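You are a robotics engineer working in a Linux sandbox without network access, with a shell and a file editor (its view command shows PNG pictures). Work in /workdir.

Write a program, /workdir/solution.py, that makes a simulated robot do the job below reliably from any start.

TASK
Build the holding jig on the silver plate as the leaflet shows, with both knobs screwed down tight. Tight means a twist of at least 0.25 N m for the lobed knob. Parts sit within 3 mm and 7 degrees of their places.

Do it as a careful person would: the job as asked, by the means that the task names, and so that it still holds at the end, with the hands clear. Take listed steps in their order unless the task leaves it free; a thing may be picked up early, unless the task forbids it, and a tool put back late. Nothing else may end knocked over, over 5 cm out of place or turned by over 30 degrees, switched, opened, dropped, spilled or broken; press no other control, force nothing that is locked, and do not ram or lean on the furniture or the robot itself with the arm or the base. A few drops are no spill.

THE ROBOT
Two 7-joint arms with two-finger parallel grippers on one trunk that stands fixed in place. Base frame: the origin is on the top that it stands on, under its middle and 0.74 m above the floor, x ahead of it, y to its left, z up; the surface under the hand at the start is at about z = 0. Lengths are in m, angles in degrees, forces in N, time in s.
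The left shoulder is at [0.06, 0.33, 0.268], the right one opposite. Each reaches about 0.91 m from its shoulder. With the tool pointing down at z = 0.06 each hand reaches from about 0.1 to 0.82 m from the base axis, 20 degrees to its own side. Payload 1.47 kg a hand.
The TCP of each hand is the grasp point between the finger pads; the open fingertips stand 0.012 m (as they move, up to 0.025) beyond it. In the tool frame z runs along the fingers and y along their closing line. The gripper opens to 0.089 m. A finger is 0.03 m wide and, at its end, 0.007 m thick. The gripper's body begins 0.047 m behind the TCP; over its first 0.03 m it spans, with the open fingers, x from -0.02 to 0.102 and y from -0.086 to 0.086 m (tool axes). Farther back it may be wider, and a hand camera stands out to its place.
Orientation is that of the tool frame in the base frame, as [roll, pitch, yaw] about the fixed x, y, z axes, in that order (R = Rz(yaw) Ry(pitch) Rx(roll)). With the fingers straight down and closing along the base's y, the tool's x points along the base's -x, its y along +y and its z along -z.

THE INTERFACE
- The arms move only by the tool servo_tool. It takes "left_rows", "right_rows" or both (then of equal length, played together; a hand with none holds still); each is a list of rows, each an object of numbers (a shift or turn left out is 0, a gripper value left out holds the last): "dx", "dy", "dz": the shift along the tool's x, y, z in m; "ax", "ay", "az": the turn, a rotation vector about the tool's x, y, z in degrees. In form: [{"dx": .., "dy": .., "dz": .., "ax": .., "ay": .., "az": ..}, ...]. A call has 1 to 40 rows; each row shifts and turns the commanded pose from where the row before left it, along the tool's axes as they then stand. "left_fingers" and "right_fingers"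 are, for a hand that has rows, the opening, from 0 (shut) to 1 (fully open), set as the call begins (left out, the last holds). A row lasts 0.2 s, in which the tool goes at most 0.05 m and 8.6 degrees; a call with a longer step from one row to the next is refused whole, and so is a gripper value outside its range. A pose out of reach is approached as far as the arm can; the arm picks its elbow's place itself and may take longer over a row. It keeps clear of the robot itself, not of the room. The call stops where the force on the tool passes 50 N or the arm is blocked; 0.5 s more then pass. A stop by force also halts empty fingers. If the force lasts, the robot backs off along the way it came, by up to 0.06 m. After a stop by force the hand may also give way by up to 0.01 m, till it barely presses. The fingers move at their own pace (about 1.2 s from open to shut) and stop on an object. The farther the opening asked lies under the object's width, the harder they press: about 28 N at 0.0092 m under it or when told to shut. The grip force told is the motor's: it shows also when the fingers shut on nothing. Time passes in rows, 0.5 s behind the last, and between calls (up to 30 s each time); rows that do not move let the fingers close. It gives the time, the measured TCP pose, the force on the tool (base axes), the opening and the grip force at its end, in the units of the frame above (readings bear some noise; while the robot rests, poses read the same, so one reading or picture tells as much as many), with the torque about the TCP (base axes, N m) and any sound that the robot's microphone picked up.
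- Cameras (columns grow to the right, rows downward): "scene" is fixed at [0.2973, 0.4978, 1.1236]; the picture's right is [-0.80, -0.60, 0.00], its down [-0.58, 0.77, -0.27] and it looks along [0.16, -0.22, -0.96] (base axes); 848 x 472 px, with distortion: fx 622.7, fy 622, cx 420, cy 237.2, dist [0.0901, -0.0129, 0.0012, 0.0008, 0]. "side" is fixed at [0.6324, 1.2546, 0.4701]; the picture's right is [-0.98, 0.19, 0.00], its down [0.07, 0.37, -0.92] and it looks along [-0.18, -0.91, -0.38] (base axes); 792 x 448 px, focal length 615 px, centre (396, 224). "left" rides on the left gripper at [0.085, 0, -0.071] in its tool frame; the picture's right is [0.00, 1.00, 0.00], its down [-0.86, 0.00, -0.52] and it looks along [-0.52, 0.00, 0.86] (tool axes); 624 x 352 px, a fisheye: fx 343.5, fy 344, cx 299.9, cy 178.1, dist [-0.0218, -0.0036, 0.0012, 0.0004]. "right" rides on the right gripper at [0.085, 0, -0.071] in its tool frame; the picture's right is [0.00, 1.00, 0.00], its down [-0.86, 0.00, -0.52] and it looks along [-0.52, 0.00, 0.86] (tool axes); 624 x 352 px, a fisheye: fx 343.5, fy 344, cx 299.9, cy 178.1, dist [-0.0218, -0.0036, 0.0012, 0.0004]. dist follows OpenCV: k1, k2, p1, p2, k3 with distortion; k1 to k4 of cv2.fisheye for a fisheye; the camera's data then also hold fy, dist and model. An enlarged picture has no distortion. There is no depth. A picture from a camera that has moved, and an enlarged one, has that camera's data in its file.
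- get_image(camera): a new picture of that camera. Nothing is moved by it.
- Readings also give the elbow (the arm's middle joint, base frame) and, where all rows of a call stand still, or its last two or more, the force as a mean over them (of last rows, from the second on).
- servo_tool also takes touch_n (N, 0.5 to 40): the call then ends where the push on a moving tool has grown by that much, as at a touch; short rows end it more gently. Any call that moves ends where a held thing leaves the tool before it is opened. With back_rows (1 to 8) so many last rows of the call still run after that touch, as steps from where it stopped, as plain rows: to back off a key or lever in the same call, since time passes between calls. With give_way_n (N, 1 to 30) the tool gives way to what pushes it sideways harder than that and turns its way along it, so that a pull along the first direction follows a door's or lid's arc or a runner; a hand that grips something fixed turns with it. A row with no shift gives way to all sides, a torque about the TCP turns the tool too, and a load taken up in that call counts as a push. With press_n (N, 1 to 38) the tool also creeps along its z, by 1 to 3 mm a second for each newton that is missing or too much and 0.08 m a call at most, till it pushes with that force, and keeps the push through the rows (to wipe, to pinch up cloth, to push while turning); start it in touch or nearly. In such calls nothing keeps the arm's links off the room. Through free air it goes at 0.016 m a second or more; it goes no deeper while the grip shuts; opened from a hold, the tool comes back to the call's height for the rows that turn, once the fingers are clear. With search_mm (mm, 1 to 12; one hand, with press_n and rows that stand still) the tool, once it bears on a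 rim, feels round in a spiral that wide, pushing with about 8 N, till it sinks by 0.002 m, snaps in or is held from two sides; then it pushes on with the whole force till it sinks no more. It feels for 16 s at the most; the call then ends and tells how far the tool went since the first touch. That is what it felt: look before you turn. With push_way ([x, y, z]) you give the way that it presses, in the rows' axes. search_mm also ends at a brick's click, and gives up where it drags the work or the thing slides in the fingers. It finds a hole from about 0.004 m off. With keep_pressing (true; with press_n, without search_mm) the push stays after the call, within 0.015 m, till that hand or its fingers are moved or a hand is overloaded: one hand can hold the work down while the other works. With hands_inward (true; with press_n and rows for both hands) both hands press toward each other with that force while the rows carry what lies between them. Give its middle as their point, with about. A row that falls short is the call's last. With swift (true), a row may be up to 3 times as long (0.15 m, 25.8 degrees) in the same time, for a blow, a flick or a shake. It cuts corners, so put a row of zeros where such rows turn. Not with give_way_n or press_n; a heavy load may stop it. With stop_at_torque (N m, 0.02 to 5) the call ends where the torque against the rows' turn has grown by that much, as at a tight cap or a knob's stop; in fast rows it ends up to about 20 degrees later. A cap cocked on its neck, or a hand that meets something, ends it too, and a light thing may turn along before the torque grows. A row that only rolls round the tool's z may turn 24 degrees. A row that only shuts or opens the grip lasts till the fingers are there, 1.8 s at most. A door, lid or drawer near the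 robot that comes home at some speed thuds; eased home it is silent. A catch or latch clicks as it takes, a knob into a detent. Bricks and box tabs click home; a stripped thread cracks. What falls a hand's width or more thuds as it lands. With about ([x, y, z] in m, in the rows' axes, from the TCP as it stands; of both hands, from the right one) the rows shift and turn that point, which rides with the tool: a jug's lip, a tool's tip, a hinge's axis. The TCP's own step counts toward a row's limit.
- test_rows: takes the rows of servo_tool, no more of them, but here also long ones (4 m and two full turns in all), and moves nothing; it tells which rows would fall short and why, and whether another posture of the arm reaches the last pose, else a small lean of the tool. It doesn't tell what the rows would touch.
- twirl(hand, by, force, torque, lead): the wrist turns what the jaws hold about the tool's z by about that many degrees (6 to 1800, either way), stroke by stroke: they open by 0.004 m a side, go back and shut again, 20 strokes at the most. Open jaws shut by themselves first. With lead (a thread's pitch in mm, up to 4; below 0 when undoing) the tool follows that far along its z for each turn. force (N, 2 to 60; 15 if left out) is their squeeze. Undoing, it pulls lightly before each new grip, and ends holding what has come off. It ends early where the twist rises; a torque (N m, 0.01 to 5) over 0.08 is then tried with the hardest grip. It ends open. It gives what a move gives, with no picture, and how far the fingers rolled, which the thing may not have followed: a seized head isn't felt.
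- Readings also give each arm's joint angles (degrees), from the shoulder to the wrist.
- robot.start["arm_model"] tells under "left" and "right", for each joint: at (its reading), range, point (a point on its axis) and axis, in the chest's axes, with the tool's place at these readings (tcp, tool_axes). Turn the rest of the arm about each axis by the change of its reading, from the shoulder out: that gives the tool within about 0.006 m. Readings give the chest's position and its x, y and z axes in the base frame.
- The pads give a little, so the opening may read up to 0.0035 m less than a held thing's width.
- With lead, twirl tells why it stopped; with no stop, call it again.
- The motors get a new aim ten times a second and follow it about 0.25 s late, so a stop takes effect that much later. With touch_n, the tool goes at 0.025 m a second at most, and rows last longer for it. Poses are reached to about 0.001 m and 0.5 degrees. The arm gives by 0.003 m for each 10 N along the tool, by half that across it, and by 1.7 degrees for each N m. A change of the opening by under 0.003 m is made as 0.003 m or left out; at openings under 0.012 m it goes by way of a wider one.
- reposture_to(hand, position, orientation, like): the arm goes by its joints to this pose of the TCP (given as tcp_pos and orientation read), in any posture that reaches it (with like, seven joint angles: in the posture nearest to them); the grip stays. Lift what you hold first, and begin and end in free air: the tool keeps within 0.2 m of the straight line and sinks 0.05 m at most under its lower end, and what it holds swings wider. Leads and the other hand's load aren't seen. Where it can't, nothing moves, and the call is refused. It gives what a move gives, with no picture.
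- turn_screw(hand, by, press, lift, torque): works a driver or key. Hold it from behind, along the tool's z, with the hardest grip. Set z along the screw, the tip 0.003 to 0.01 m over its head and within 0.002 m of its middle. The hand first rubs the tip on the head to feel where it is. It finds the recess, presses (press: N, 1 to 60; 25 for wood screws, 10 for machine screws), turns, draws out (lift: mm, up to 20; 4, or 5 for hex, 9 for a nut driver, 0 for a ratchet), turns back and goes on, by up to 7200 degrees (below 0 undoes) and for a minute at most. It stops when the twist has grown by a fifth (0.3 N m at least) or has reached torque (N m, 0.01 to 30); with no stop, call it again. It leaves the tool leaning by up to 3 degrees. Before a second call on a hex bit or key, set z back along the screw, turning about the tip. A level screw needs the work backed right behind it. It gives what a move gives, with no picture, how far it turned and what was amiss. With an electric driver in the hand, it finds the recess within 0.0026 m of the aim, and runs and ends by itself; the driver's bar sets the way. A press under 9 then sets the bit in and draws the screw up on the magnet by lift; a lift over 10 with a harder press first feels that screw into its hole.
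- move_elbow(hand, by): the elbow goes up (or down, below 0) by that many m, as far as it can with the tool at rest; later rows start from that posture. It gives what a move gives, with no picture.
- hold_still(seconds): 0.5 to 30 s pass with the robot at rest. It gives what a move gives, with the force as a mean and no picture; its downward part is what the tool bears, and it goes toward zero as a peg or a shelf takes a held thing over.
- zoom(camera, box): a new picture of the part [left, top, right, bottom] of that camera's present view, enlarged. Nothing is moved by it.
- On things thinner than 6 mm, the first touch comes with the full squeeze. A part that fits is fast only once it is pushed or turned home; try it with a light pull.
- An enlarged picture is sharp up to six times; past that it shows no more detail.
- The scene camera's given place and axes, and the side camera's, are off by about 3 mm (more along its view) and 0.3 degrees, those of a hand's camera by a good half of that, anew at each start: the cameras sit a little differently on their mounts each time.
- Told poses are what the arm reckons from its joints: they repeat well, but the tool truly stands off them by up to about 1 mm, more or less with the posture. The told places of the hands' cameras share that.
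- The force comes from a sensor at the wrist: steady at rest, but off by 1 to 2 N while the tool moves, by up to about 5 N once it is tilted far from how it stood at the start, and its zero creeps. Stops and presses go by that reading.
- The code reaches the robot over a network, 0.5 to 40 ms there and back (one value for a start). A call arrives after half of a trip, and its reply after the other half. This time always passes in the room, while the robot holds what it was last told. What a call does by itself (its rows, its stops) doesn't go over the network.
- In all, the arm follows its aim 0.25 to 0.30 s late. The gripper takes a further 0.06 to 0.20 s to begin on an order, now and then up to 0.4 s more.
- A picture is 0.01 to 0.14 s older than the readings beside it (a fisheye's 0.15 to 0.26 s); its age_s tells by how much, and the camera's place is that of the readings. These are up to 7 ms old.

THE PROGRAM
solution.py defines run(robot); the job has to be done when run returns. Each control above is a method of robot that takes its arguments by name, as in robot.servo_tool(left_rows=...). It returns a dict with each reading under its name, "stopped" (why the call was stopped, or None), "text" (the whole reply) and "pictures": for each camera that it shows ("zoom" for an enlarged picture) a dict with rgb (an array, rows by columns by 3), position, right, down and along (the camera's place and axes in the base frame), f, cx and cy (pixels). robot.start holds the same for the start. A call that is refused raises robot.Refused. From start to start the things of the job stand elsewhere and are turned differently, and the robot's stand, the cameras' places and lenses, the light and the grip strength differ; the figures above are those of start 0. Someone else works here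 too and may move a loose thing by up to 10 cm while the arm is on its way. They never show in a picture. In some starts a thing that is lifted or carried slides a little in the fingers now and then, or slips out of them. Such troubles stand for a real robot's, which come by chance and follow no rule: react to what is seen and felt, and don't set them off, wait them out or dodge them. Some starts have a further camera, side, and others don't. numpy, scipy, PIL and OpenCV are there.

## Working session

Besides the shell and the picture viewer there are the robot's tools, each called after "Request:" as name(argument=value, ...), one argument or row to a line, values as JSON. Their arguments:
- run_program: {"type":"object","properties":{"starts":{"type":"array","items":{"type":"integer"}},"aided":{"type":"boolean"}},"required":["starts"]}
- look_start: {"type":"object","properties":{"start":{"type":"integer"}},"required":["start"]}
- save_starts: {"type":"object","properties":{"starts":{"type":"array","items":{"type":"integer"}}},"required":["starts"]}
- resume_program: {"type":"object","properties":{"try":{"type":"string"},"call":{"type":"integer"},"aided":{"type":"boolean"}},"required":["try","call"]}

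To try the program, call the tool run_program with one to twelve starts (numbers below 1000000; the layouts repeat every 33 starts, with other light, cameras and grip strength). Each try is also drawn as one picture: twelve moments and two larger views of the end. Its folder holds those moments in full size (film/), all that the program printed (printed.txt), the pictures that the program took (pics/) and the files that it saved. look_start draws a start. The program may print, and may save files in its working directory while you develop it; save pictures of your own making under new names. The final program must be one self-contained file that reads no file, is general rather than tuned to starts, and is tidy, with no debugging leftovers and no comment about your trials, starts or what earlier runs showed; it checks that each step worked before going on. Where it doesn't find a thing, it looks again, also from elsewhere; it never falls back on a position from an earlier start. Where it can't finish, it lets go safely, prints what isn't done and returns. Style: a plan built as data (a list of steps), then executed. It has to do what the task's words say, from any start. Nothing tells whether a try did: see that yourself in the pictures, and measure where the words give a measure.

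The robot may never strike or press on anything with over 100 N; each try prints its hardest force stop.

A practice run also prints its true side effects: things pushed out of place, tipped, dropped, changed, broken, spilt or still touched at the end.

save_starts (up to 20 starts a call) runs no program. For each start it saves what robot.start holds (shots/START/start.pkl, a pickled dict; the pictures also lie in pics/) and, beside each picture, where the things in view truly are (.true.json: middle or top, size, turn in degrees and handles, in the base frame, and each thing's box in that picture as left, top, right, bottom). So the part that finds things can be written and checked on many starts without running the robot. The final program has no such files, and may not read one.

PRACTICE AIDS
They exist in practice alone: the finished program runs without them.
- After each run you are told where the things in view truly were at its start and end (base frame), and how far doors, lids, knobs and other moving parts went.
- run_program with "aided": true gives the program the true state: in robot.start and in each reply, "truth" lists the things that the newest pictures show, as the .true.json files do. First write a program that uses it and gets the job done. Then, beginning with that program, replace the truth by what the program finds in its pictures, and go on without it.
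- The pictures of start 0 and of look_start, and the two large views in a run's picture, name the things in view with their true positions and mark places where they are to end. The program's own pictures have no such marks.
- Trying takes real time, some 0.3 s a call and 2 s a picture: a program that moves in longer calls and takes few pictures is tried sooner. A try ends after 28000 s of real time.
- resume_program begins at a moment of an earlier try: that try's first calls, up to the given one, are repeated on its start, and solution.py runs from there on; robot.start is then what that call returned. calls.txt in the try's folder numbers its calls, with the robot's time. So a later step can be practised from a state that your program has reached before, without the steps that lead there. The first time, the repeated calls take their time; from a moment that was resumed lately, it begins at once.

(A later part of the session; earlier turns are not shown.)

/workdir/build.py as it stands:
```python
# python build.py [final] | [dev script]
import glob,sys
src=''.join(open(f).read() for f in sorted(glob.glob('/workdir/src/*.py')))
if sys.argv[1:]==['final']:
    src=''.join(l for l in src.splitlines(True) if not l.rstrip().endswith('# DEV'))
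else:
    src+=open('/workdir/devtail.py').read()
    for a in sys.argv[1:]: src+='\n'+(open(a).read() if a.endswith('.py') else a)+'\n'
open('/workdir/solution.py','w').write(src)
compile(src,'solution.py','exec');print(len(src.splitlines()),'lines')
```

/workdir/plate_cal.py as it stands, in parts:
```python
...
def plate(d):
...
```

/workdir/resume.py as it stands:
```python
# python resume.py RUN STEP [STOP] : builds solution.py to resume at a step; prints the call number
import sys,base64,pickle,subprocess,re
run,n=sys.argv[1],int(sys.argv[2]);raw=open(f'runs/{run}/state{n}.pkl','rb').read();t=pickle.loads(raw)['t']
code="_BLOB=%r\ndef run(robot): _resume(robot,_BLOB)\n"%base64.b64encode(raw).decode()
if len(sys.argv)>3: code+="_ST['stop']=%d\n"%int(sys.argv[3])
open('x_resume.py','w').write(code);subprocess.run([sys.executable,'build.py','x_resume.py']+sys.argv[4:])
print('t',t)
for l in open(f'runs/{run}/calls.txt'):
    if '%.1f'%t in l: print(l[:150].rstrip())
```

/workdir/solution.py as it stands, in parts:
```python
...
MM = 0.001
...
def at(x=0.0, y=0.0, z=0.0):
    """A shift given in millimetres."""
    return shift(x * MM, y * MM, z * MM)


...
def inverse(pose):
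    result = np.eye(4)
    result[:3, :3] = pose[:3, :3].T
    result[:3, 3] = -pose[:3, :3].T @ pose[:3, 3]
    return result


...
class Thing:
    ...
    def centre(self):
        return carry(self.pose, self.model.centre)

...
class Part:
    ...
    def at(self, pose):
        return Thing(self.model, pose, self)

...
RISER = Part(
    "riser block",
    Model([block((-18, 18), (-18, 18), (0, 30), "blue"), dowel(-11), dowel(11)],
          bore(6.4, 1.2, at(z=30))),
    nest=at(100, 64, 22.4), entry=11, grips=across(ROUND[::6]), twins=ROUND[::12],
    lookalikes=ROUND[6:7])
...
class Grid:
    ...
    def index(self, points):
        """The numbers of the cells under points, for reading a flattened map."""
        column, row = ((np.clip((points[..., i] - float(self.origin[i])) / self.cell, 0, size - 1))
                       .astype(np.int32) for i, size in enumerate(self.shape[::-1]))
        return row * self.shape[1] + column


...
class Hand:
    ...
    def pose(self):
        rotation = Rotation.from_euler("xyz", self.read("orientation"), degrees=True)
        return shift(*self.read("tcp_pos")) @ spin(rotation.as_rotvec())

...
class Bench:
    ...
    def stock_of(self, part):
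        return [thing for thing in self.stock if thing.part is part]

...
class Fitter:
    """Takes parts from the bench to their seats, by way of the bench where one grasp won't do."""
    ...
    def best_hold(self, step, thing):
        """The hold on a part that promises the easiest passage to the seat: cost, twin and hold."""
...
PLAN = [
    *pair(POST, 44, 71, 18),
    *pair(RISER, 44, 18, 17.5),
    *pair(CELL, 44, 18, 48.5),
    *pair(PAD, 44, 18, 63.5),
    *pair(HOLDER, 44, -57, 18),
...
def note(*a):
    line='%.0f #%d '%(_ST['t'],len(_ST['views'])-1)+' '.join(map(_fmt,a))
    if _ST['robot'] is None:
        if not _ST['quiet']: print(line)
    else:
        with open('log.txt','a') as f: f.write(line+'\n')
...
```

```bash
cd /workdir && cat > x_exp.py <<'E'
_fp=Fitter.fit_part
def _fp3(self,step):
    b=self.bench
    if PLAN.index(step)==2 and not _ST.get('once'):
        _ST['once']=1
        th=min(b.stock_of(RISER),key=lambda t:-t.centre[0]);c,tw,h=self.best_hold(step,th);b.stock.remove(th)
        note('setup',inverse(h.pose)[:3,3]/MM,self.hand.gap)
        if self.hand.gap<40: self.hold=h
        else: b.placed=RISER.at(b.plate.pose@step.seat)
    return _fp(self,step)
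Fitter.fit_part=_fp3
E
python resume.py 027_start136 2 5 >/dev/null; cat x_exp.py >> solution.py; tail -n 16 solution.py | cut -c1-100
```

```text
_BLOB='gASVFxgAAAAAAAB9lCiMAXSUR0BqxmZmZmZmjAFulEsCjAVwbGF0ZZSMFm51bXB5Ll9jb3JlLm11bHRpYXJyYXmUjAxfc
def run(robot): _resume(robot,_BLOB)
_ST['stop']=5

_fp=Fitter.fit_part
def _fp3(self,step):
    b=self.bench
    if PLAN.index(step)==2 and not _ST.get('once'):
        _ST['once']=1
        th=min(b.stock_of(RISER),key=lambda t:-t.centre[0]);c,tw,h=self.best_hold(step,th);b.stock.r
        note('setup',inverse(h.pose)[:3,3]/MM,self.hand.gap)
        if self.hand.gap<40: self.hold=h
        else: b.placed=RISER.at(b.plate.pose@step.seat)
    return _fp(self,step)
Fitter.fit_part=_fp3
```

Request:
resume_program(
  try="027_start136",
  call=73,
  aided=true,
)

```text
start 136: the program ran to its end; ended at 249 s after 9 calls; force stops 0; side effects: none; picture: runs/028_start136/film.png
truly, at the start (base frame, m): jig plate middle [0.419, 0.303, 0.06], turned -135.0 degrees; riser block middle [0.7, 0.354, 0.021], turned 155.0 degrees; load cell middle [0.643, 0.506, 0.029], turned -136.0 degrees; rest pad middle [0.53, 0.486, 0.029], turned -136.0 degrees; probe holder middle [0.68, 0.451, 0.037], turned -136.0 degrees; touch probe middle [0.598, 0.463, 0.041], turned -136.0 degrees; stop post middle [0.555, 0.421, 0.047], turned -136.0 degrees; clamp tower middle [0.745, 0.513, 0.057], turned -136.0 degrees; clamp arm middle [0.705, 0.565, 0.032], turned -136.0 degrees; brass washer middle [0.657, 0.608, 0.032], turned -136.0 degrees; riser block middle [0.255, -0.059, 0.021], turned 55.0 degrees; load cell middle [0.214, 0.091, 0.029], turned -135.0 degrees; rest pad middle [0.101, 0.069, 0.029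], turned -135.0 degrees; probe holder middle [0.28, -0.02, 0.024], turned -79.0 degrees; touch probe middle [0.17, 0.047, 0.041], turned -135.0 degrees; stop post middle [0.127, 0.004, 0.047], turned -135.0 degrees
truly, at the end (base frame, m): jig plate middle [0.419, 0.303, 0.06], turned -135.0 degrees; riser block middle [0.444, 0.409, 0.036], turned -122.0 degrees; load cell middle [0.643, 0.506, 0.029], turned -136.0 degrees; rest pad middle [0.53, 0.486, 0.029], turned -136.0 degrees; probe holder middle [0.68, 0.451, 0.037], turned -136.0 degrees; touch probe middle [0.598, 0.463, 0.041], turned -136.0 degrees; stop post middle [0.5, 0.284, 0.043], turned -103.0 degrees; clamp tower middle [0.745, 0.513, 0.057], turned -136.0 degrees; clamp arm middle [0.705, 0.565, 0.032], turned -136.0 degrees; brass washer middle [0.657, 0.608, 0.032], turned -136.0 degrees; riser block middle [0.255, -0.059, 0.021], turned 55.0 degrees; load cell middle [0.214, 0.091, 0.029], turned -135.0 degrees; rest pad middle [0.101, 0.069, 0.029], turned -135.0 degrees; probe holder middle [0.28, -0.02, 0.024], turned -79.0 degrees; touch probe middle [0.17, 0.047, 0.041], turned -135.0 degrees; stop post middle [0.438, 0.221, 0.043], turned -167.0 degrees
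left stop post: done.
right stop post: done.
left riser block: the move was stopped in row 14 (left hand): the held thing left the tool.
Stopped: 'Overview' object has no attribute 'view'.
Not done: left riser block, right riser block, left load cell, right load cell, left rest pad, right rest pad, left probe holder, right probe holder, left touch probe, right touch probe, left clamp tower, right clamp tower, left clamp arm, right clamp arm, left brass washer, right brass washer, left lobed knob, right lobed knob
Traceback (most recent call last):
  File "solution.py", line 2362, in run
    fitter.fit_part(steps[0])
    ~~~~~~~~~~~~~~~^^^^^^^^^^
  File "solution.py", line 2455, in <lambda>
    Fitter.fit_part=lambda self,step: fp(self,step) if PLAN.index(step)>=s['n'] else None
                                      ~~^^^^^^^^^^^
  File "solution.py", line 2472, in _fp3
    return _fp(self,step)
  File "solution.py", line 2440, in _fit_part2
    return _fit_part(self,step)
  File "solution.py", line 1976, in fit_part
    bench.find_lost(part.at(bench.plate.pose @ step.seat))
    ~~~~~~~~~~~~~~~^^^^^^^^^^^^^^^^^^^^^^^^^^^^^^^^^^^^^^^
  File "solution.py", line 1747, in find_lost
    self.comb(lambda: [*sorted(self.sites(overview, earlier=self.overview),
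    ~~~~~~~~~^^^^^^^^^^^^^^^^^^^^^^^^^^^^^^^^^^^^^^^^^^^^^^^^^^^^^^^^^^^^^^
  File "solution.py", line 1780, in comb
    sites = list_sites()
  File "solution.py", line 1747, in <lambda>
    self.comb(lambda: [*sorted(self.sites(overview, earlier=self.overview),
                               ~~~~~~~~~~^^^^^^^^^^^^^^^^^^^^^^^^^^^^^^^^^
  File "solution.py", line 1772, in sites
    return sorted((site for site in overview.clutter(surfaces, known, earlier)
                                    ~~~~~~~~~~~~~~~~^^^^^^^^^^^^^^^^^^^^^^^^^^
  File "solution.py", line 913, in clutter
    terms_then, shown_then = earlier.plan(heights, grid)
                             ~~~~~~~~~~~~^^^^^^^^^^^^^^^
  File "solution.py", line 839, in plan
    pixels = self.view.project((grid or self.grid).points(height))
             ^^^^^^^^^
AttributeError: 'Overview' object has no attribute 'view'
```

Request:
resume_program(
  try="027_start136",
  call=89,
  aided=true,
)

```text
start 136: the program ran to its end; ended at 296 s after 11 calls; force stops 0; side effects: none; picture: runs/029_start136/film.png
truly, at the start (base frame, m): jig plate middle [0.419, 0.303, 0.06], turned -135.0 degrees; riser block middle [0.7, 0.354, 0.021], turned 155.0 degrees; load cell middle [0.643, 0.506, 0.029], turned -136.0 degrees; rest pad middle [0.53, 0.486, 0.029], turned -136.0 degrees; probe holder middle [0.68, 0.451, 0.037], turned -136.0 degrees; touch probe middle [0.598, 0.463, 0.041], turned -136.0 degrees; stop post middle [0.555, 0.421, 0.047], turned -136.0 degrees; clamp tower middle [0.745, 0.513, 0.057], turned -136.0 degrees; clamp arm middle [0.705, 0.565, 0.032], turned -136.0 degrees; brass washer middle [0.657, 0.608, 0.032], turned -136.0 degrees; riser block middle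 [0.255, -0.059, 0.021], turned 55.0 degrees; load cell middle [0.214, 0.091, 0.029], turned -135.0 degrees; rest pad middle [0.101, 0.069, 0.029], turned -135.0 degrees; probe holder middle [0.28, -0.02, 0.024], turned -79.0 degrees; touch probe middle [0.17, 0.047, 0.041], turned -135.0 degrees; stop post middle [0.127, 0.004, 0.047], turned -135.0 degrees
truly, at the end (base frame, m): jig plate middle [0.419, 0.303, 0.06], turned -135.0 degrees; riser block middle [0.462, 0.352, 0.036], turned -91.0 degrees; load cell middle [0.643, 0.506, 0.029], turned -136.0 degrees; rest pad middle [0.53, 0.486, 0.029], turned -136.0 degrees; probe holder middle [0.68, 0.451, 0.037], turned -136.0 degrees; touch probe middle [0.598, 0.463, 0.041], turned -136.0 degrees; stop post middle [0.5, 0.283, 0.043], turned -106.0 degrees; clamp tower middle [0.745, 0.513, 0.057], turned -136.0 degrees; clamp arm middle [0.705, 0.565, 0.032], turned -136.0 degrees; brass washer middle [0.657, 0.608, 0.032], turned -136.0 degrees; riser block middle [0.255, -0.059, 0.021], turned 55.0 degrees; load cell middle [0.214, 0.091, 0.029], turned -135.0 degrees; rest pad middle [0.101, 0.069, 0.029], turned -135.0 degrees; probe holder middle [0.28, -0.02, 0.024], turned -79.0 degrees; touch probe middle [0.17, 0.047, 0.041], turned -135.0 degrees; stop post middle [0.438, 0.221, 0.043], turned -167.0 degrees
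left stop post: done.
right stop post: done.
left riser block: the riser block is not in its seat.
Stopped: 'Overview' object has no attribute 'view'.
Not done: left riser block, right riser block, left load cell, right load cell, left rest pad, right rest pad, left probe holder, right probe holder, left touch probe, right touch probe, left clamp tower, right clamp tower, left clamp arm, right clamp arm, left brass washer, right brass washer, left lobed knob, right lobed knob
Traceback (most recent call last):
  File "solution.py", line 2362, in run
    fitter.fit_part(steps[0])
    ~~~~~~~~~~~~~~~^^^^^^^^^^
  File "solution.py", line 2455, in <lambda>
    Fitter.fit_part=lambda self,step: fp(self,step) if PLAN.index(step)>=s['n'] else None
                                      ~~^^^^^^^^^^^
  File "solution.py", line 2472, in _fp3
    return _fp(self,step)
  File "solution.py", line 2440, in _fit_part2
    return _fit_part(self,step)
  File "solution.py", line 1976, in fit_part
    bench.find_lost(part.at(bench.plate.pose @ step.seat))
    ~~~~~~~~~~~~~~~^^^^^^^^^^^^^^^^^^^^^^^^^^^^^^^^^^^^^^^
  File "solution.py", line 1747, in find_lost
    self.comb(lambda: [*sorted(self.sites(overview, earlier=self.overview),
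    ~~~~~~~~~^^^^^^^^^^^^^^^^^^^^^^^^^^^^^^^^^^^^^^^^^^^^^^^^^^^^^^^^^^^^^^
  File "solution.py", line 1780, in comb
    sites = list_sites()
  File "solution.py", line 1747, in <lambda>
    self.comb(lambda: [*sorted(self.sites(overview, earlier=self.overview),
                               ~~~~~~~~~~^^^^^^^^^^^^^^^^^^^^^^^^^^^^^^^^^
  File "solution.py", line 1772, in sites
    return sorted((site for site in overview.clutter(surfaces, known, earlier)
                                    ~~~~~~~~~~~~~~~~^^^^^^^^^^^^^^^^^^^^^^^^^^
  File "solution.py", line 913, in clutter
    terms_then, shown_then = earlier.plan(heights, grid)
                             ~~~~~~~~~~~~^^^^^^^^^^^^^^^
  File "solution.py", line 839, in plan
    pixels = self.view.project((grid or self.grid).points(height))
             ^^^^^^^^^
AttributeError: 'Overview' object has no attribute 'view'
```

```bash
cd /workdir && ls && ls runs | tail -40 && cat runs/029_start136/log.txt | tail -40 && cat runs/029_start136/moves.txt | tail -60
```

```text
all.py
build.py
c1.txt
c2.txt
chain.py
devlib.py
devtail.py
dimfit.py
dump.py
dv.py
e1.py
ed.py
ends.py
exp.py
jstat.py
k0.py
lint.py
meas.py
mont.py
parts_cal.py
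pics
plate_cal.py
plate_cal2.py
r.npy
rect.py
resume.py
runs
shots
sm.py
solution.py
src
src_bak7
src_bak8
src_bak9
start0
t.py
t2.py
trayposes.pkl
truth.py
v
x_exp.py
x_resume.py
x_survey.py
x_touch.py
022_start26
022_start27
022_start28
022_start29
022_start30
022_start31
023_start20
024_start20
025_start20
026_start20
026_start53
026_start54
026_start55
026_start56
026_start58
026_start60
026_start61
026_start63
026_start64
026_start86
026_start88
027_start132
027_start134
027_start136
027_start139
027_start141
027_start143
027_start146
027_start56
027_start57
027_start59
027_start62
027_start89
028_start136
029_start136
sol_015.py
sol_016.py
sol_018.py
sol_019.py
sol_final1.py
0 #-1 setup (-0.00 -15.55 36.48) 46.10
0 #-1 === STEP 2 left riser block
0 #0 sight (0.49 -0.85 0.13) 0.58 0.58
0 #0 measure 0.36 (0.01 0.32 1.12) 0.51 0.36
282 #1 sight (0.31 0.44 -0.01) 0.64 0
282 #1 measure 0.32 (-0.27 -0.20 -1.21) 0.65 0.32
284 #2 sight (0.18 0.10 0.10) 0.56 0.57
284 #2 measure 0.21 (0.15 1.04 -0.01) 0.80 0.21
284 #2 SETBACK riser block the riser block is not in its seat
292 #2 follow 3.36 0.35
282.1 servo_tool {'left_fingers': 1.0, 'left_rows': 22} -> [0.5085, 0.368, 0.1166] F[-0.3, -0.5, 0.1] M[0.09, -0.02, 0.03] gap88.9 q[6, 20, -18, 110, 19, 73, 23] left joints allow a turn about the tool's z of: [200.0, -160.0]
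284.3 servo_tool {'left_fingers': 1.0, 'left_rows': 7} -> [0.4804, 0.3321, 0.1363] F[-0.4, -0.4, 0.3] M[0.06, -0.05, 0.01] gap88.9 q[16, -3, -16, 136, -2, 45, 32] left joints allow a turn about the tool's z of: [200.0, -140.0]
286.4 servo_tool {'touch_n': 15, 'left_rows': 6} -> [0.4806, 0.3324, 0.1561] F[-0.4, -0.3, 0.6] M[0.04, -0.06, 0.01] gap88.9 q[15, -5, -15, 135, -3, 49, 32] left joints allow a turn about the tool's z of: [210.0, -140.0]
291.7 servo_tool {'left_fingers': 1.0, 'left_rows': 23} -> [-0.0303, 0.8438, 0.3471] F[-0.2, -0.6, 0.1] M[0.1, -0.04, 0.01] gap88.9 q[-43, 21, -71, 86, 20, 88, -14] left joints allow a turn about the tool's z of: [170.0, -210.0]
293.8 reposture_to {'hand': 'left', 'position': [-0.03, 0.84, 0.35], 'orientation': [180.0, 0.0, 100.0], 'like': [-100.0, 8.66, 0.0, 86.39, -0.0, 84.95, -0.0]} -> [-0.031, 0.8421, 0.3501] F[-0.4, -0.4, 0.1] M[0.07, -0.06, 0.01] gap88.9 q[-98, 9, -3, 86, 0, 85, 0] 
295.8 servo_tool {'left_fingers': 1.0, 'left_rows': 5} -> [-0.0295, 0.8419, 0.3501] F[-0.3, -0.1, 0.4] M[0.02, -0.04, 0.01] gap88.9 q[-98, 9, -3, 86, 0, 85, 0] left joints allow a turn about the tool's z of: [170.0, -170.0]
```

```bash
cd /workdir && cat src/f_arm.py
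```

```text
# ---------------------------------------------------------------------------------------------
# Driving an arm and its camera
# ---------------------------------------------------------------------------------------------

STILL = {}


def rows_along(path, stride, ease_out):
    """Rows that lead through a list of tool poses, with a pause at each sharp corner."""
    steps = np.diff([pose[:3, 3] for pose in path], axis=0)
    lengths = np.linalg.norm(steps, axis=1)
    angles = np.array([apart(a, b)[1] for a, b in zip(path, path[1:])])
    marks = np.r_[0, np.cumsum(np.maximum(lengths / stride, angles / 8) + 1e-6)]
    corners = [i for i in range(1, len(steps)) if min(lengths[i - 1:i + 1]) > 2 * MM
               and angle_between(steps[i - 1], steps[i]) > 60]
    rows = []
    for first, last in zip([0] + corners, corners + [len(steps)]):
        tail = np.array([0.75, 0.25, 0.05]) if last == len(steps) and ease_out else np.zeros(1)
        stops = marks[last] - tail * min(1, marks[last] - marks[first])
        steady = np.linspace(marks[first], stops[0], int(stops[0] - marks[first]) + 2)
        places = np.interp(np.unique([*steady, *stops[1:], marks[last]]), marks, range(len(path)))
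        index = np.minimum(places.astype(int), len(steps) - 1)
        poses = [blend(path[i], path[i + 1], place - i) for i, place in zip(index, places)]
        for a, b in zip(poses, poses[1:]):
            change = np.r_[(inverse(a) @ b)[:3, 3], np.degrees(rotation_between(a, b))]
            rows.append(dict(zip(("dx", "dy", "dz", "ax", "ay", "az"), change.tolist())))
        rows.append(STILL)
    return rows


class Hand:
    """One arm with its gripper and camera."""

    def __init__(self, robot, side):
        self.robot, self.side = robot, side
        self.reading = robot.start
        self.lens = None
        self.mount_error = np.eye(4)

    def read(self, name):
        return np.array(self.reading[f"{self.side}_{name}"])

    @property
    def pose(self):
        rotation = Rotation.from_euler("xyz", self.read("orientation"), degrees=True)
        return shift(*self.read("tcp_pos")) @ spin(rotation.as_rotvec())

    @property
    def joints(self):
        return self.read("joint angles")

    @property
    def gap(self):
        return float(self.read("finger_gap")) / MM

    @property
    def is_twisted(self):
        """Whether the elbow has swung so far round that the arm no longer moves as planned."""
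        return abs(self.joints[2]) > 70

    def call(self, control, **arguments):
        """Uses one of the robot's controls; returns why it was stopped, if it was."""
        try:
            self.reading = getattr(self.robot, control)(**arguments)
        except self.robot.Refused as refusal:
            raise Setback(f"the robot refused: {refusal}") from refusal
        return self.reading["stopped"]

    def servo(self, rows, opening=None, **options):
        if opening is not None:
            options[f"{self.side}_fingers"] = float(np.clip(opening / FULL_OPENING, 0, 1))
        for first in range(0, len(rows), 40):
            options[f"{self.side}_rows"] = rows[first:first + 40]
            stopped = self.call("servo_tool", **options)
            if stopped:
                return stopped
        return None

    def follow(self, path, opening=None, stride=45 * MM):
        """Moves through free air along a list of poses."""
        stopped = self.servo(rows_along([self.pose, *path], stride, True), opening)
        if stopped:
            raise Setback(f"the move was {stopped.split(';')[0]}")
        distance, angle = apart(self.pose, path[-1])
        note("follow", distance, angle) if distance > 1.5 or angle > 0.7 else None  # DEV
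        if distance > 9 or angle > 4:
            raise Cramped("the arm fell short of its goal")

    def raise_elbow(self):
        """Brings the elbow back up if it has swung to one side."""
        wrist, elbow = postures(self.pose[None])[1][0] - SHOULDER, self.read("elbow") - SHOULDER
        if abs(elbow @ unit(np.cross(wrist, UP))) > 0.07:
            self.call("move_elbow", hand=self.side, by=0.2)

    def unfold(self, pose):
        """Takes the arm by its joints to its plain posture at a pose, high over everything."""
        angles = Rotation.from_matrix(pose[:3, :3]).as_euler("xyz", degrees=True).tolist()
        for _ in range(3):
            with suppress(Setback):
                return self.call("reposture_to", hand=self.side, position=pose[:3, 3].tolist(),
                                 orientation=angles, like=postures(pose[None])[0][0].tolist())

    def feel(self, path, force, stride=5 * MM):
        """Moves slowly along a list of poses, but stops at a touch; tells whether there was one."""
        return bool(self.servo(rows_along([self.pose, *path], stride, False), touch_n=force))

    def press(self, direction, force, rows=(STILL, STILL), **options):
        """Pushes with a steady force in a direction of the base frame, and then eases off."""
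        way = (self.pose[:3, :3].T @ direction).tolist()
        self.servo(list(rows), press_n=force, push_way=way, **options)
        self.feel([shifted(self.pose, 2 * MM * direction)], 1, stride=MM)  # a stop ends all strain

    def set_fingers(self, opening):
        self.servo([STILL] * 2, opening)

    def view(self, picture):
        tool = self.pose
        pose = tool @ self.mount_error @ inverse(tool) @ Camera(picture).pose
        return View(picture, pose, [Thing(fingers(round(self.gap)), tool)])

    def look(self, points=None):
        """A view from the hand's camera: all of it, or enlarged about some points."""
        if points is None or self.lens is None:
            self.lens = self.robot.get_image(camera=self.side)["pictures"][self.side]
            if points is None:
                return self.view(self.lens)
        camera = Camera(self.lens, self.pose @ self.mount_error @ HAND_CAMERA)
        pixels = np.clip(camera.project(points), 0, camera.size)
        side = np.clip(np.ptp(pixels, axis=0).max(), camera.size[0] / 6, camera.size[1] - 1)
        corner = np.clip((pixels.min(0) + pixels.max(0) - side) / 2, 0, camera.size - side)
        box = [int(value) for value in (*corner, *(corner.astype(int) + int(side)))]
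        return self.view(self.robot.zoom(camera=self.side, box=box)["pictures"]["zoom"])

    def outline(self):
        """A generous model of the whole arm as it stands."""
        tool = self.pose
        shoulder = SHOULDER * (1, 1 if self.side == "left" else -1, 1)
        joints = [shoulder, self.read("elbow"), carry(tool, WRIST * (0, 0, -MM)), tool[:3, 3]]
        limbs = []
        for a, b in zip(joints, joints[1:]):
            pose = shift(*a) @ spin(rotation_onto(UP, b - a))
            limbs.append(rod(105, -60, np.linalg.norm(b - a) / MM + 60, "pale", pose=pose))
        return Thing(Model(limbs, spacing=1), np.eye(4))
```

```bash
cd /workdir && cat src/g_bench.py
```

```text
# ---------------------------------------------------------------------------------------------
# Finding out what lies where
# ---------------------------------------------------------------------------------------------

ALOFT, PARKED = (shift(*SHOULDER[:2]) @ turn("z", bearing) @ shift(0.52, 0, 0.35) @ HALF_TURN
                 @ TOOL_DOWN for bearing in (30, 100))
RIGHT_PARKED = shift(0.22, -0.35, 0.36) @ TOOL_DOWN
BALL = np.vstack([np.eye(3), -np.eye(3)])
AROUND = BALL[[0, 1, 3, 4]]
WIDE = (3, 2, 1.5, 1, 0.7, 0.5)  # how many millimetres away a fit looks for edges, round by round
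SURE = 0.72  # the agreement at which a guess needs no further proof


def offsets_within(radius, spacing, axes=np.eye(3)[:2]):
    """A grid of offsets in a plane; sizes are in millimetres."""
    steps = np.arange(-round(radius / spacing), round(radius / spacing) + 1) * spacing
    grid = np.array([pair for pair in product(steps, steps) if np.hypot(*pair) <= radius])
    return grid * MM @ axes


def refine(thing, views, screens, ties, reaches=(2.5, 1.5, 1.0, 0.7, 0.5), lookalikes=True):
    """Fits a part to the views; returns how well they bear it out, and the part as fitted."""
    pose = fit([thing], views, ties, screens, reaches) @ thing.pose
    motions = [np.eye(4), *(thing.part.lookalikes if lookalikes else ())]
    options = [thing.part.at(pose @ motion) for motion in motions]
    return best_of((agreement(option, views, screens), option) for option in options)


def pin_down(thing, view, screens=()):
    """Finds the plate or a tray in a view when its place is only roughly known."""
    poses = [shift(*offset) @ thing.pose @ turn("z", angle)
             for offset in offsets_within(21, 7) for angle in (-2, 0, 2)]
    guesses = search(thing.model, [view], poses, offsets_within(4.5, 1.5), screens, 1.5 * MM,
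                     keep=5, every=2)
    options = []
    for _, pose in guesses:
        pose = fit([Thing(thing.model, pose)], [view], freedom((4, 4, 3), (0.2, 0.2, 2)), screens,
                   (5, 3, 2, 1.5, 1, 0.7, 0.5)) @ pose
        options.append((agreement(Thing(thing.model, pose), [view], screens), pose))
    return best_of(options)


def fill_nests(tray, view):
    """How full a view shows a tray to be, and how well it bears out a part in each nest."""
    nested = [part.at(tray.pose @ part.nest) for part in PARTS]
    tall = [thing for thing in nested if thing.part.entry > 15]
    fits = [refine(thing, [view], [tray, *(other for other in tall if other is not thing)],
                   level(1, 1), (2, 1.5, 1), lookalikes=False) for thing in nested]
    return np.mean([score for score, _ in fits]), fits


@cache
def attitudes(part, at_rest):
    """A part's poses over the origin: its rests at all headings, or else every orientation."""
    if at_rest:
        rests = [laid(part.model, spin(rotation_onto(ups[0], UP))[:3, :3]) for ups in part.rests]
        poses = [heading @ rest for rest in rests for heading in ROUND]
    else:
        poses = [laid(part.model, axes) for axes in Rotation.random(6000, 0).as_matrix()]
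    kept, twins = [], np.array(part.twins)[:, :3, :3]
    seen = np.zeros((0, 9))
    for pose in poses:
        if np.all(seen @ pose[:3, :3].ravel() < 1 + 2 * np.cos(np.radians(10 if at_rest else 18))):
            kept.append(pose)
            seen = np.vstack([seen, (pose[:3, :3] @ twins).reshape(-1, 9)])
    return np.array(kept)


def recognise(part, views, poses, radius, screens, ties):
    """The best guesses at how a part lies, within a radius of some poses over one place."""
    centre = carry(poses[0], part.model.centre)
    offsets = offsets_within(radius, 2.5)
    for other in screens:
        distances = np.linalg.norm(centre + offsets - other.centre, axis=1)
        if other.part and distances.max() > 0.02:
            offsets = offsets[distances > min(0.02, other.model.radius)]
    guesses = []
    for _, pose in search(part.model, views, poses, offsets, grain=2.5 * MM, keep=30, every=4):
        near = [turn("z", angle, carry(pose, part.model.centre)) @ pose for angle in (0, -5, 5)]
        guesses += search(part.model, views, near, offsets_within(6, 1), screens, 1.2 * MM, every=2)
    guesses.sort(key=lambda guess: -guess[0])
    fitted = [refine(part.at(pose), views, screens, ties, (4, 3, 2, 1.5, 1))[1]
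              for _, pose in guesses[:5]]
    return [refine(thing, views, screens, freedom((2, 2, 1), (2, 2, 4))) for thing in fitted]


def is_plausible(thing, neighbours):
    """Whether a thing keeps out of the bench and out of other things."""
    points = carry(thing.pose, thing.model.skin)
    core = thing.centre + 0.7 * (points - thing.centre)
    return (points[:, 2].min() > -2.5 * MM
            and all(other.holds(core, 0).mean() < 0.25 for other in neighbours))


def stranger(place):
    return Thing(UNKNOWN, shift(*place))


def distance_to(place, others):
    return min((np.linalg.norm(place - other) for other in others), default=np.inf)


class Bench:
    """What is known of the things on the bench, and the looking that finds it out."""

    def __init__(self, robot, needed):
        self.robot = robot
        self.hand = Hand(robot, "left")
        self.needed = list(needed)
        self.fixtures = [Thing(ROBOT, np.eye(4))]
        self.plate = self.overview = None
        self.trays, self.leaflets = [], []
        self.stock = []      # parts that lie ready
        self.built = []      # (part, seat) pairs
        self.strangers = []  # what lies about and has not been recognised
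        self.shunned = []    # tool poses at which something went wrong
        self.placed = None   # a part that was let go at its seat and has not been checked
        self.lost = None     # a part that went missing, as it last was

    @property
    def jig(self):
        return [self.plate] + [part.at(self.plate.pose @ seat) for part, seat in self.built]

    @property
    def missing(self):
        known = [thing.part for thing in self.stock] + [part for part, _ in self.built]
        return [part for part in PARTS if known.count(part) < self.needed.count(part)]

    @property
    def backdrop(self):
        return [Thing(LEAFLET_AND_WALL, leaflet.pose) for leaflet in self.leaflets]

    @property
    def nests(self):
        """All the parts as they would sit in the trays."""
        return [part.at(tray.pose @ part.nest) for tray in self.trays for part in PARTS]

    def stock_of(self, part):
        return [thing for thing in self.stock if thing.part is part]

    def things_near(self, point, radius=0.1):
        return [thing for thing in self.jig + self.trays + self.stock
                if np.linalg.norm(thing.centre - point) < radius + thing.model.radius]

    def terrain(self, without=None):
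        things = self.fixtures + self.backdrop
        if self.plate is None:
            return Terrain(things, base=0.125)
        things += [*self.jig, *self.trays, *self.stock, *self.strangers, self.placed]
        things = [thing for thing in things if thing not in (None, without)]
        return Terrain(things, shunned=self.shunned)

    def travel(self, goal, opening=None, load=np.zeros((0, 3))):
        """Takes the tool, with the points of its load, over everything to a pose."""
        hand, terrain = self.hand, self.terrain()
        openings = np.linspace(hand.gap, hand.gap if opening is None else opening, 3)
        points = np.vstack([hand_points(*set(map(round, openings)))[::3], load])
        for target in (ALOFT, goal) if hand.is_twisted else (goal, ALOFT, goal):
            try:
                path = route(hand.pose, hand.joints[6], target, terrain, points)
                if np.ptp(openings) > 3 and terrain.headroom(hand.pose[None], points, 4)[0] < 0:
                    hand.follow(path[:1])
                hand.follow(path, opening, stride=(32 if len(load) else 45) * MM)
            except Setback as setback:
                self.shunned.append(goal)
                if isinstance(setback, Cramped):
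                    self.extricate()
                raise
            if (target is ALOFT or target is PARKED) and abs(hand.joints[2]) > 30:
                hand.unfold(target)
            if target is goal and not hand.is_twisted:
                break
        hand.raise_elbow()

    def extricate(self):
        """Lifts the hand as far as it will go and, if that is high enough, unfolds the arm."""
        hand = self.hand
        hand.feel([shifted(hand.pose, max(ALOFT[2, 3] - hand.pose[2, 3], MM) * UP)], 15)
        if hand.pose[2, 3] > 0.25:
            hand.unfold(ALOFT)

    def free_spot(self, terrain):
        """A clear place on the bench, in easy reach and near the plate."""
        places = Grid(16 * MM).points().reshape(-1, 3)
        costs = 3 * np.abs(np.linalg.norm((places - SHOULDER)[:, :2], axis=1) - 0.5)
        costs += np.linalg.norm(places - self.plate.centre, axis=1)
        for radius, price in ((45, np.inf), (70, 1.0), (100, 0.2)):
            is_taken = terrain.floor(places, radius) > 0
            costs[is_taken | ~self.overview.on_bench(places, radius * MM)] += price
        return places[costs.argmin()]

    def stow_right_arm(self):
        right = Hand(self.robot, "right")
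        right.follow([shift(*right.pose[:2, 3], RIGHT_PARKED[2, 3]) @ TOOL_DOWN, RIGHT_PARKED])
        self.fixtures.append(right.outline())

    def park(self):
        self.travel(PARKED, FULL_OPENING)

    def face(self, target, distances, slants, others=()):
        """Goes where the camera sees a place well, and from another side than other views."""
        tools = np.vstack([viewpoints(target, distance, slants) for distance in distances])
        eyes = (tools @ HAND_CAMERA)[:, :3, 3]
        sights = unit(eyes - target)
        for _ in range(4):
            terrain = self.terrain()
            costs = terrain.effort(tools)
            costs += 8 * np.linalg.norm(eyes - target, axis=1) + 3 * sights[:, 2]
            costs += np.abs(postures(tools)[0] - self.hand.joints).max(1) / 100
            costs[terrain.headroom(tools, hand_points(89)[::3], 20) < 0.02] = np.inf
            for thing, corner in product(self.things_near(target), 12 * MM * AROUND):
                costs += thing.hides(np.tile(target + corner, (len(eyes), 1)), eyes)
            for other in others:
                costs += 5 * (sights[:, :2] @ unit((other.eye - target)[:2])) ** 2
            if np.isinf(costs.min()):
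                break
            with suppress(Setback):
                return self.travel(tools[costs.argmin()], FULL_OPENING)
        raise Setback("the camera cannot be brought to see the place")

    def view_of(self, target, radius, distances, slants, others=()):
        self.face(target, distances, slants, others)
        return self.hand.look(target + radius * BALL)

    def scene(self):
        """What the scene camera shows with the arm out of its way."""
        self.park()
        picture = self.robot.get_image(camera="scene")["pictures"]["scene"]
        return Overview(View(picture, screens=[self.hand.outline(), *self.fixtures]))

    def overviews(self):
        """Wide views of the bench: first from the scene camera, then from the hand."""
        yield self.scene()
        for bearing in (0, 40, -40):
            with suppress(Setback):
                self.travel(shift(*SHOULDER[:2]) @ turn("z", bearing) @ shift(0.42, 0, 0.4)
                            @ HALF_TURN @ turn("y", 25) @ TOOL_DOWN)
                view = self.hand.look()
                view.screens += self.fixtures
                yield Overview(view)

    def survey(self):
        """Looks over the bench until the plate and all the parts that are needed are found."""
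        for overview in self.overviews():
            self.overview = self.overview or overview
            with suppress(Setback):
                self.find_furniture(overview)
                self.comb(lambda: self.sites(overview) + [nest.pose[:3, 3] for nest in self.nests
                                                          if nest.part in self.missing])
            if not self.missing:
                break
        self.overview.contents += [thing.part.at(thing.pose) for thing in self.stock]
        if self.plate is None:
            raise Setback("the silver plate was not found")

    def find_lost(self, hint):
        """Looks for a part that went missing, first where the scene has changed near it."""
        if self.lost:
            place = np.r_[self.lost.centre[:2], min(self.lost.centre[2], 0.02)]
            self.strangers.append(stranger(place))
            overview = self.scene()
            self.comb(lambda: [*sorted(self.sites(overview, earlier=self.overview),
                                       key=lambda site: np.linalg.norm(site - place)), place],
                      [self.lost, hint])
            self.lost = None
        if self.missing:
            self.survey()

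    def find_furniture(self, overview):
        """Finds whichever of the leaflet, the plate and the two trays are not yet known."""
        self.leaflets = self.leaflets or overview.locate(LEAFLET, 1)
        self.plate = self.plate or self.calibrate(overview.locate(PLATE, 1))
        trays = overview.locate(TRAY, 2, PARTS, enough=0.3) if len(self.trays) < 2 else []
        trays = [tray for tray in trays
                 if all(apart(tray.pose, known.pose)[0] > 150 for known in self.trays)]
        self.trays += trays
        nested = [part.at(tray.pose @ part.nest) for tray in trays for part in PARTS]
        self.strangers = nested + [stranger(site) for site in self.sites(overview, nested)]
        for tray in trays:
            with suppress(Setback):
                self.check_nests(tray)

    def sites(self, overview, more=(), earlier=None):
        """The places where an overview shows something unknown, the likeliest first."""
        known = self.jig[1:] + self.stock + self.leaflets + list(more)
        surfaces, robot = [self.plate] + self.trays, Terrain([Thing(ROBOT, np.eye(4))])
        return sorted((site for site in overview.clutter(surfaces, known, earlier)
                       if not robot.floor(site, 25)),
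                      key=lambda site: distance_to(site, [thing.centre for thing in surfaces]))

    def comb(self, list_sites, hints=()):
        """Examines one site after another until no part is missing."""
        empty = []
        while True:
            sites = list_sites()
            note("sites", *[site / MM for site in sites])  # DEV
            self.strangers = [stranger(site) for site in sites]
            sites = [site for site in sites if distance_to(site, empty) > 0.02]
            if not (self.missing and sites and len(empty) < 6):
                break
            count = len(self.stock)
            with suppress(Setback):
                self.examine(sites[0], hints)
            if len(self.stock) == count:
                empty.append(sites[0])
        self.strangers = [thing for thing in self.strangers
                          if not self.things_near(thing.centre, 0.06)]

    def calibrate(self, guesses):
        """Finds the plate and how the camera sits, from views with the wrist rolled round."""
        if not guesses:
            raise Setback("the silver plate is not in view")
        hand, pose = self.hand, guesses[0].pose
        place = pose[:3, 3]
        bearing = np.degrees(np.arctan2(*(place - SHOULDER)[1::-1]))
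        marks, sightings = PLATE.points[::40], []
        for roll in (-130, -45, 45, 130):
            goal = shift(*place[:2], 0.17) @ turn("z", bearing + 180 + roll) @ TOOL_DOWN
            self.travel(goal, FULL_OPENING)
            view, tool = hand.look(carry(pose, PLATE.corners)), hand.pose
            score, pose = best_of(pin_down(Thing(PLATE, way), view)
                                  for way in either_way(PLATE, pose))
            note("calibrate", roll, score)  # DEV
            if score > 0.5:
                pixels = view.project(carry(pose, marks))
                sightings.append((view, tool, pixels, view.shows(pixels)))
            pose = flattened(pose)
        if len(sightings) < 3:
            raise Setback("the plate is not where it seemed to be")

        def misfit(values):
            error = nudge(np.eye(4), HAND_CAMERA[:3, 3], values[:6])
            points = carry(nudge(pose, place, values[6:]), marks)
            misses = []
            for view, tool, pixels, shown in sightings:
                expected = view.project(carry(tool @ inverse(error) @ inverse(tool), points))
                misses.append((expected - pixels)[shown] * 5 / shown.sum() ** 0.5)
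            return np.r_[np.vstack(misses).ravel(), values / leeway]

        leeway = np.r_[[2 * MM] * 3, [0.004] * 3, 0.01, 0.01, 0.2 * MM, 0.001, 0.001, 0.05]
        values = least_squares(misfit, np.zeros(12), x_scale=leeway, loss="soft_l1").x
        hand.mount_error = nudge(np.eye(4), HAND_CAMERA[:3, 3], values[:6])
        note("mount", values[:3] / MM, np.degrees(values[3:6]), "rest", np.std(misfit(values)), Thing(PLATE, pose))  # DEV
        return Thing(PLATE, flattened(nudge(pose, place, values[6:])))

    def jig_seen_in(self, view, place, screens):
        """The jig's things as a view shows them near a place; notes it if the plate has shifted."""
        model = assembly([(PLATE, np.eye(4))] + [(part.model, seat) for part, seat in self.built])
        for attempt in range(4):
            jig = Thing(model, self.plate.pose)
            motion = fit([jig], [view], freedom((1.5, 1.5, 0.5), (0.1, 0.1, 0.4)), screens, WIDE)
            score = agreement(jig.moved(motion), [view], screens)
            rival, pose = pin_down(jig, view, screens) if score < 0.6 and not attempt else (0, None)
            note("sight", (carry(motion, place) - place) / MM, score, rival)  # DEV
            if rival > max(score + 0.1, 0.45):
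                self.plate.pose = flattened(pose)
            elif np.linalg.norm(carry(motion, place) - place) > 1.8 * MM:
                self.plate.pose = flattened(motion @ jig.pose)
            else:
                return [thing.moved(motion) for thing in self.jig]
        return self.jig

    def check_nests(self, tray):
        """Finds a tray exactly, and adds the parts in its nests to the stock."""
        view = self.view_of(tray.centre + 0.02 * UP, 0.17, (0.32, 0.38), (15, 30))
        ways = [Thing(TRAY, flattened(pin_down(Thing(TRAY, way), view)[1]))
                for way in either_way(TRAY, tray.pose)]
        fullness, nested, tray.pose = best_of((*fill_nests(way, view), way.pose) for way in ways)
        note("tray", fullness, [round(fill_nests(way, view)[0], 2) for way in ways])  # DEV
        if fullness < 0.3:
            return self.trays.remove(tray)
        for score, thing in nested:
            note("nest", thing, score)  # DEV
            if score > 0.4 and thing.part in self.missing:
                self.stock.append(thing)
        for score, thing in nested:
            if 0.27 < score <= 0.4:
                self.examine(thing.pose[:3, 3], [thing])

    def examine(self, site, hints):
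        """Looks at a place from two or three sides; a missing part there is added to the stock."""
        target = site + 0.018 * UP
        views = [self.view_of(target, 0.07, (0.21, 0.25, 0.3), (25, 38, 50))]
        hints = [*hints, *self.nests]
        for enough in (SURE, 0.55):
            views.append(self.view_of(target, 0.07, (0.21, 0.25, 0.3), (25, 38, 50), views))
            score, thing = self.identify(target, views, hints)
            if score > enough:
                self.stock.append(thing)
            if not 0.35 < score <= enough:
                return
            target, hints = thing.centre, [thing, *hints]

    def identify(self, place, views, hints):
        """The missing part that best explains views of a place, and how well it does."""
        screens = self.things_near(place)
        heights = Terrain(self.jig + self.trays).floor(place + offsets_within(30, 6), 0)
        floors, counts = np.unique(heights.round(3), return_counts=True)
        spots = [(*place[:2], floor) for floor in floors[counts >= min(10, counts.max())]]

        def poses_over(spots, at_rest):
            return [(part, np.vstack([shifted(attitudes(part, at_rest), spot) for spot in spots]))
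                    for part in self.missing]

        hinted = [(hint.part, hint.pose @ ROUND) for hint in hints if hint.part in self.missing
                  and np.linalg.norm((hint.centre - place)[:2]) < 0.045]
        trials = [(hinted, 10, level(3, 8)),
                  (poses_over(spots, True), 45, level(3, 8)),
                  (poses_over(spots[:2], False), 45, freedom((3, 3, 3), (10, 10, 10)))]
        best = (0, None)
        for candidates, radius, ties in trials:
            for part, poses in candidates:
                for score, thing in recognise(part, views, poses, radius, screens, ties):
                    if score > best[0] and is_plausible(thing, screens + self.backdrop):
                        best = score, thing
            note("identify", len(views), best[1], best[0])  # DEV
            if best[0] > SURE:
                break
        return best
```

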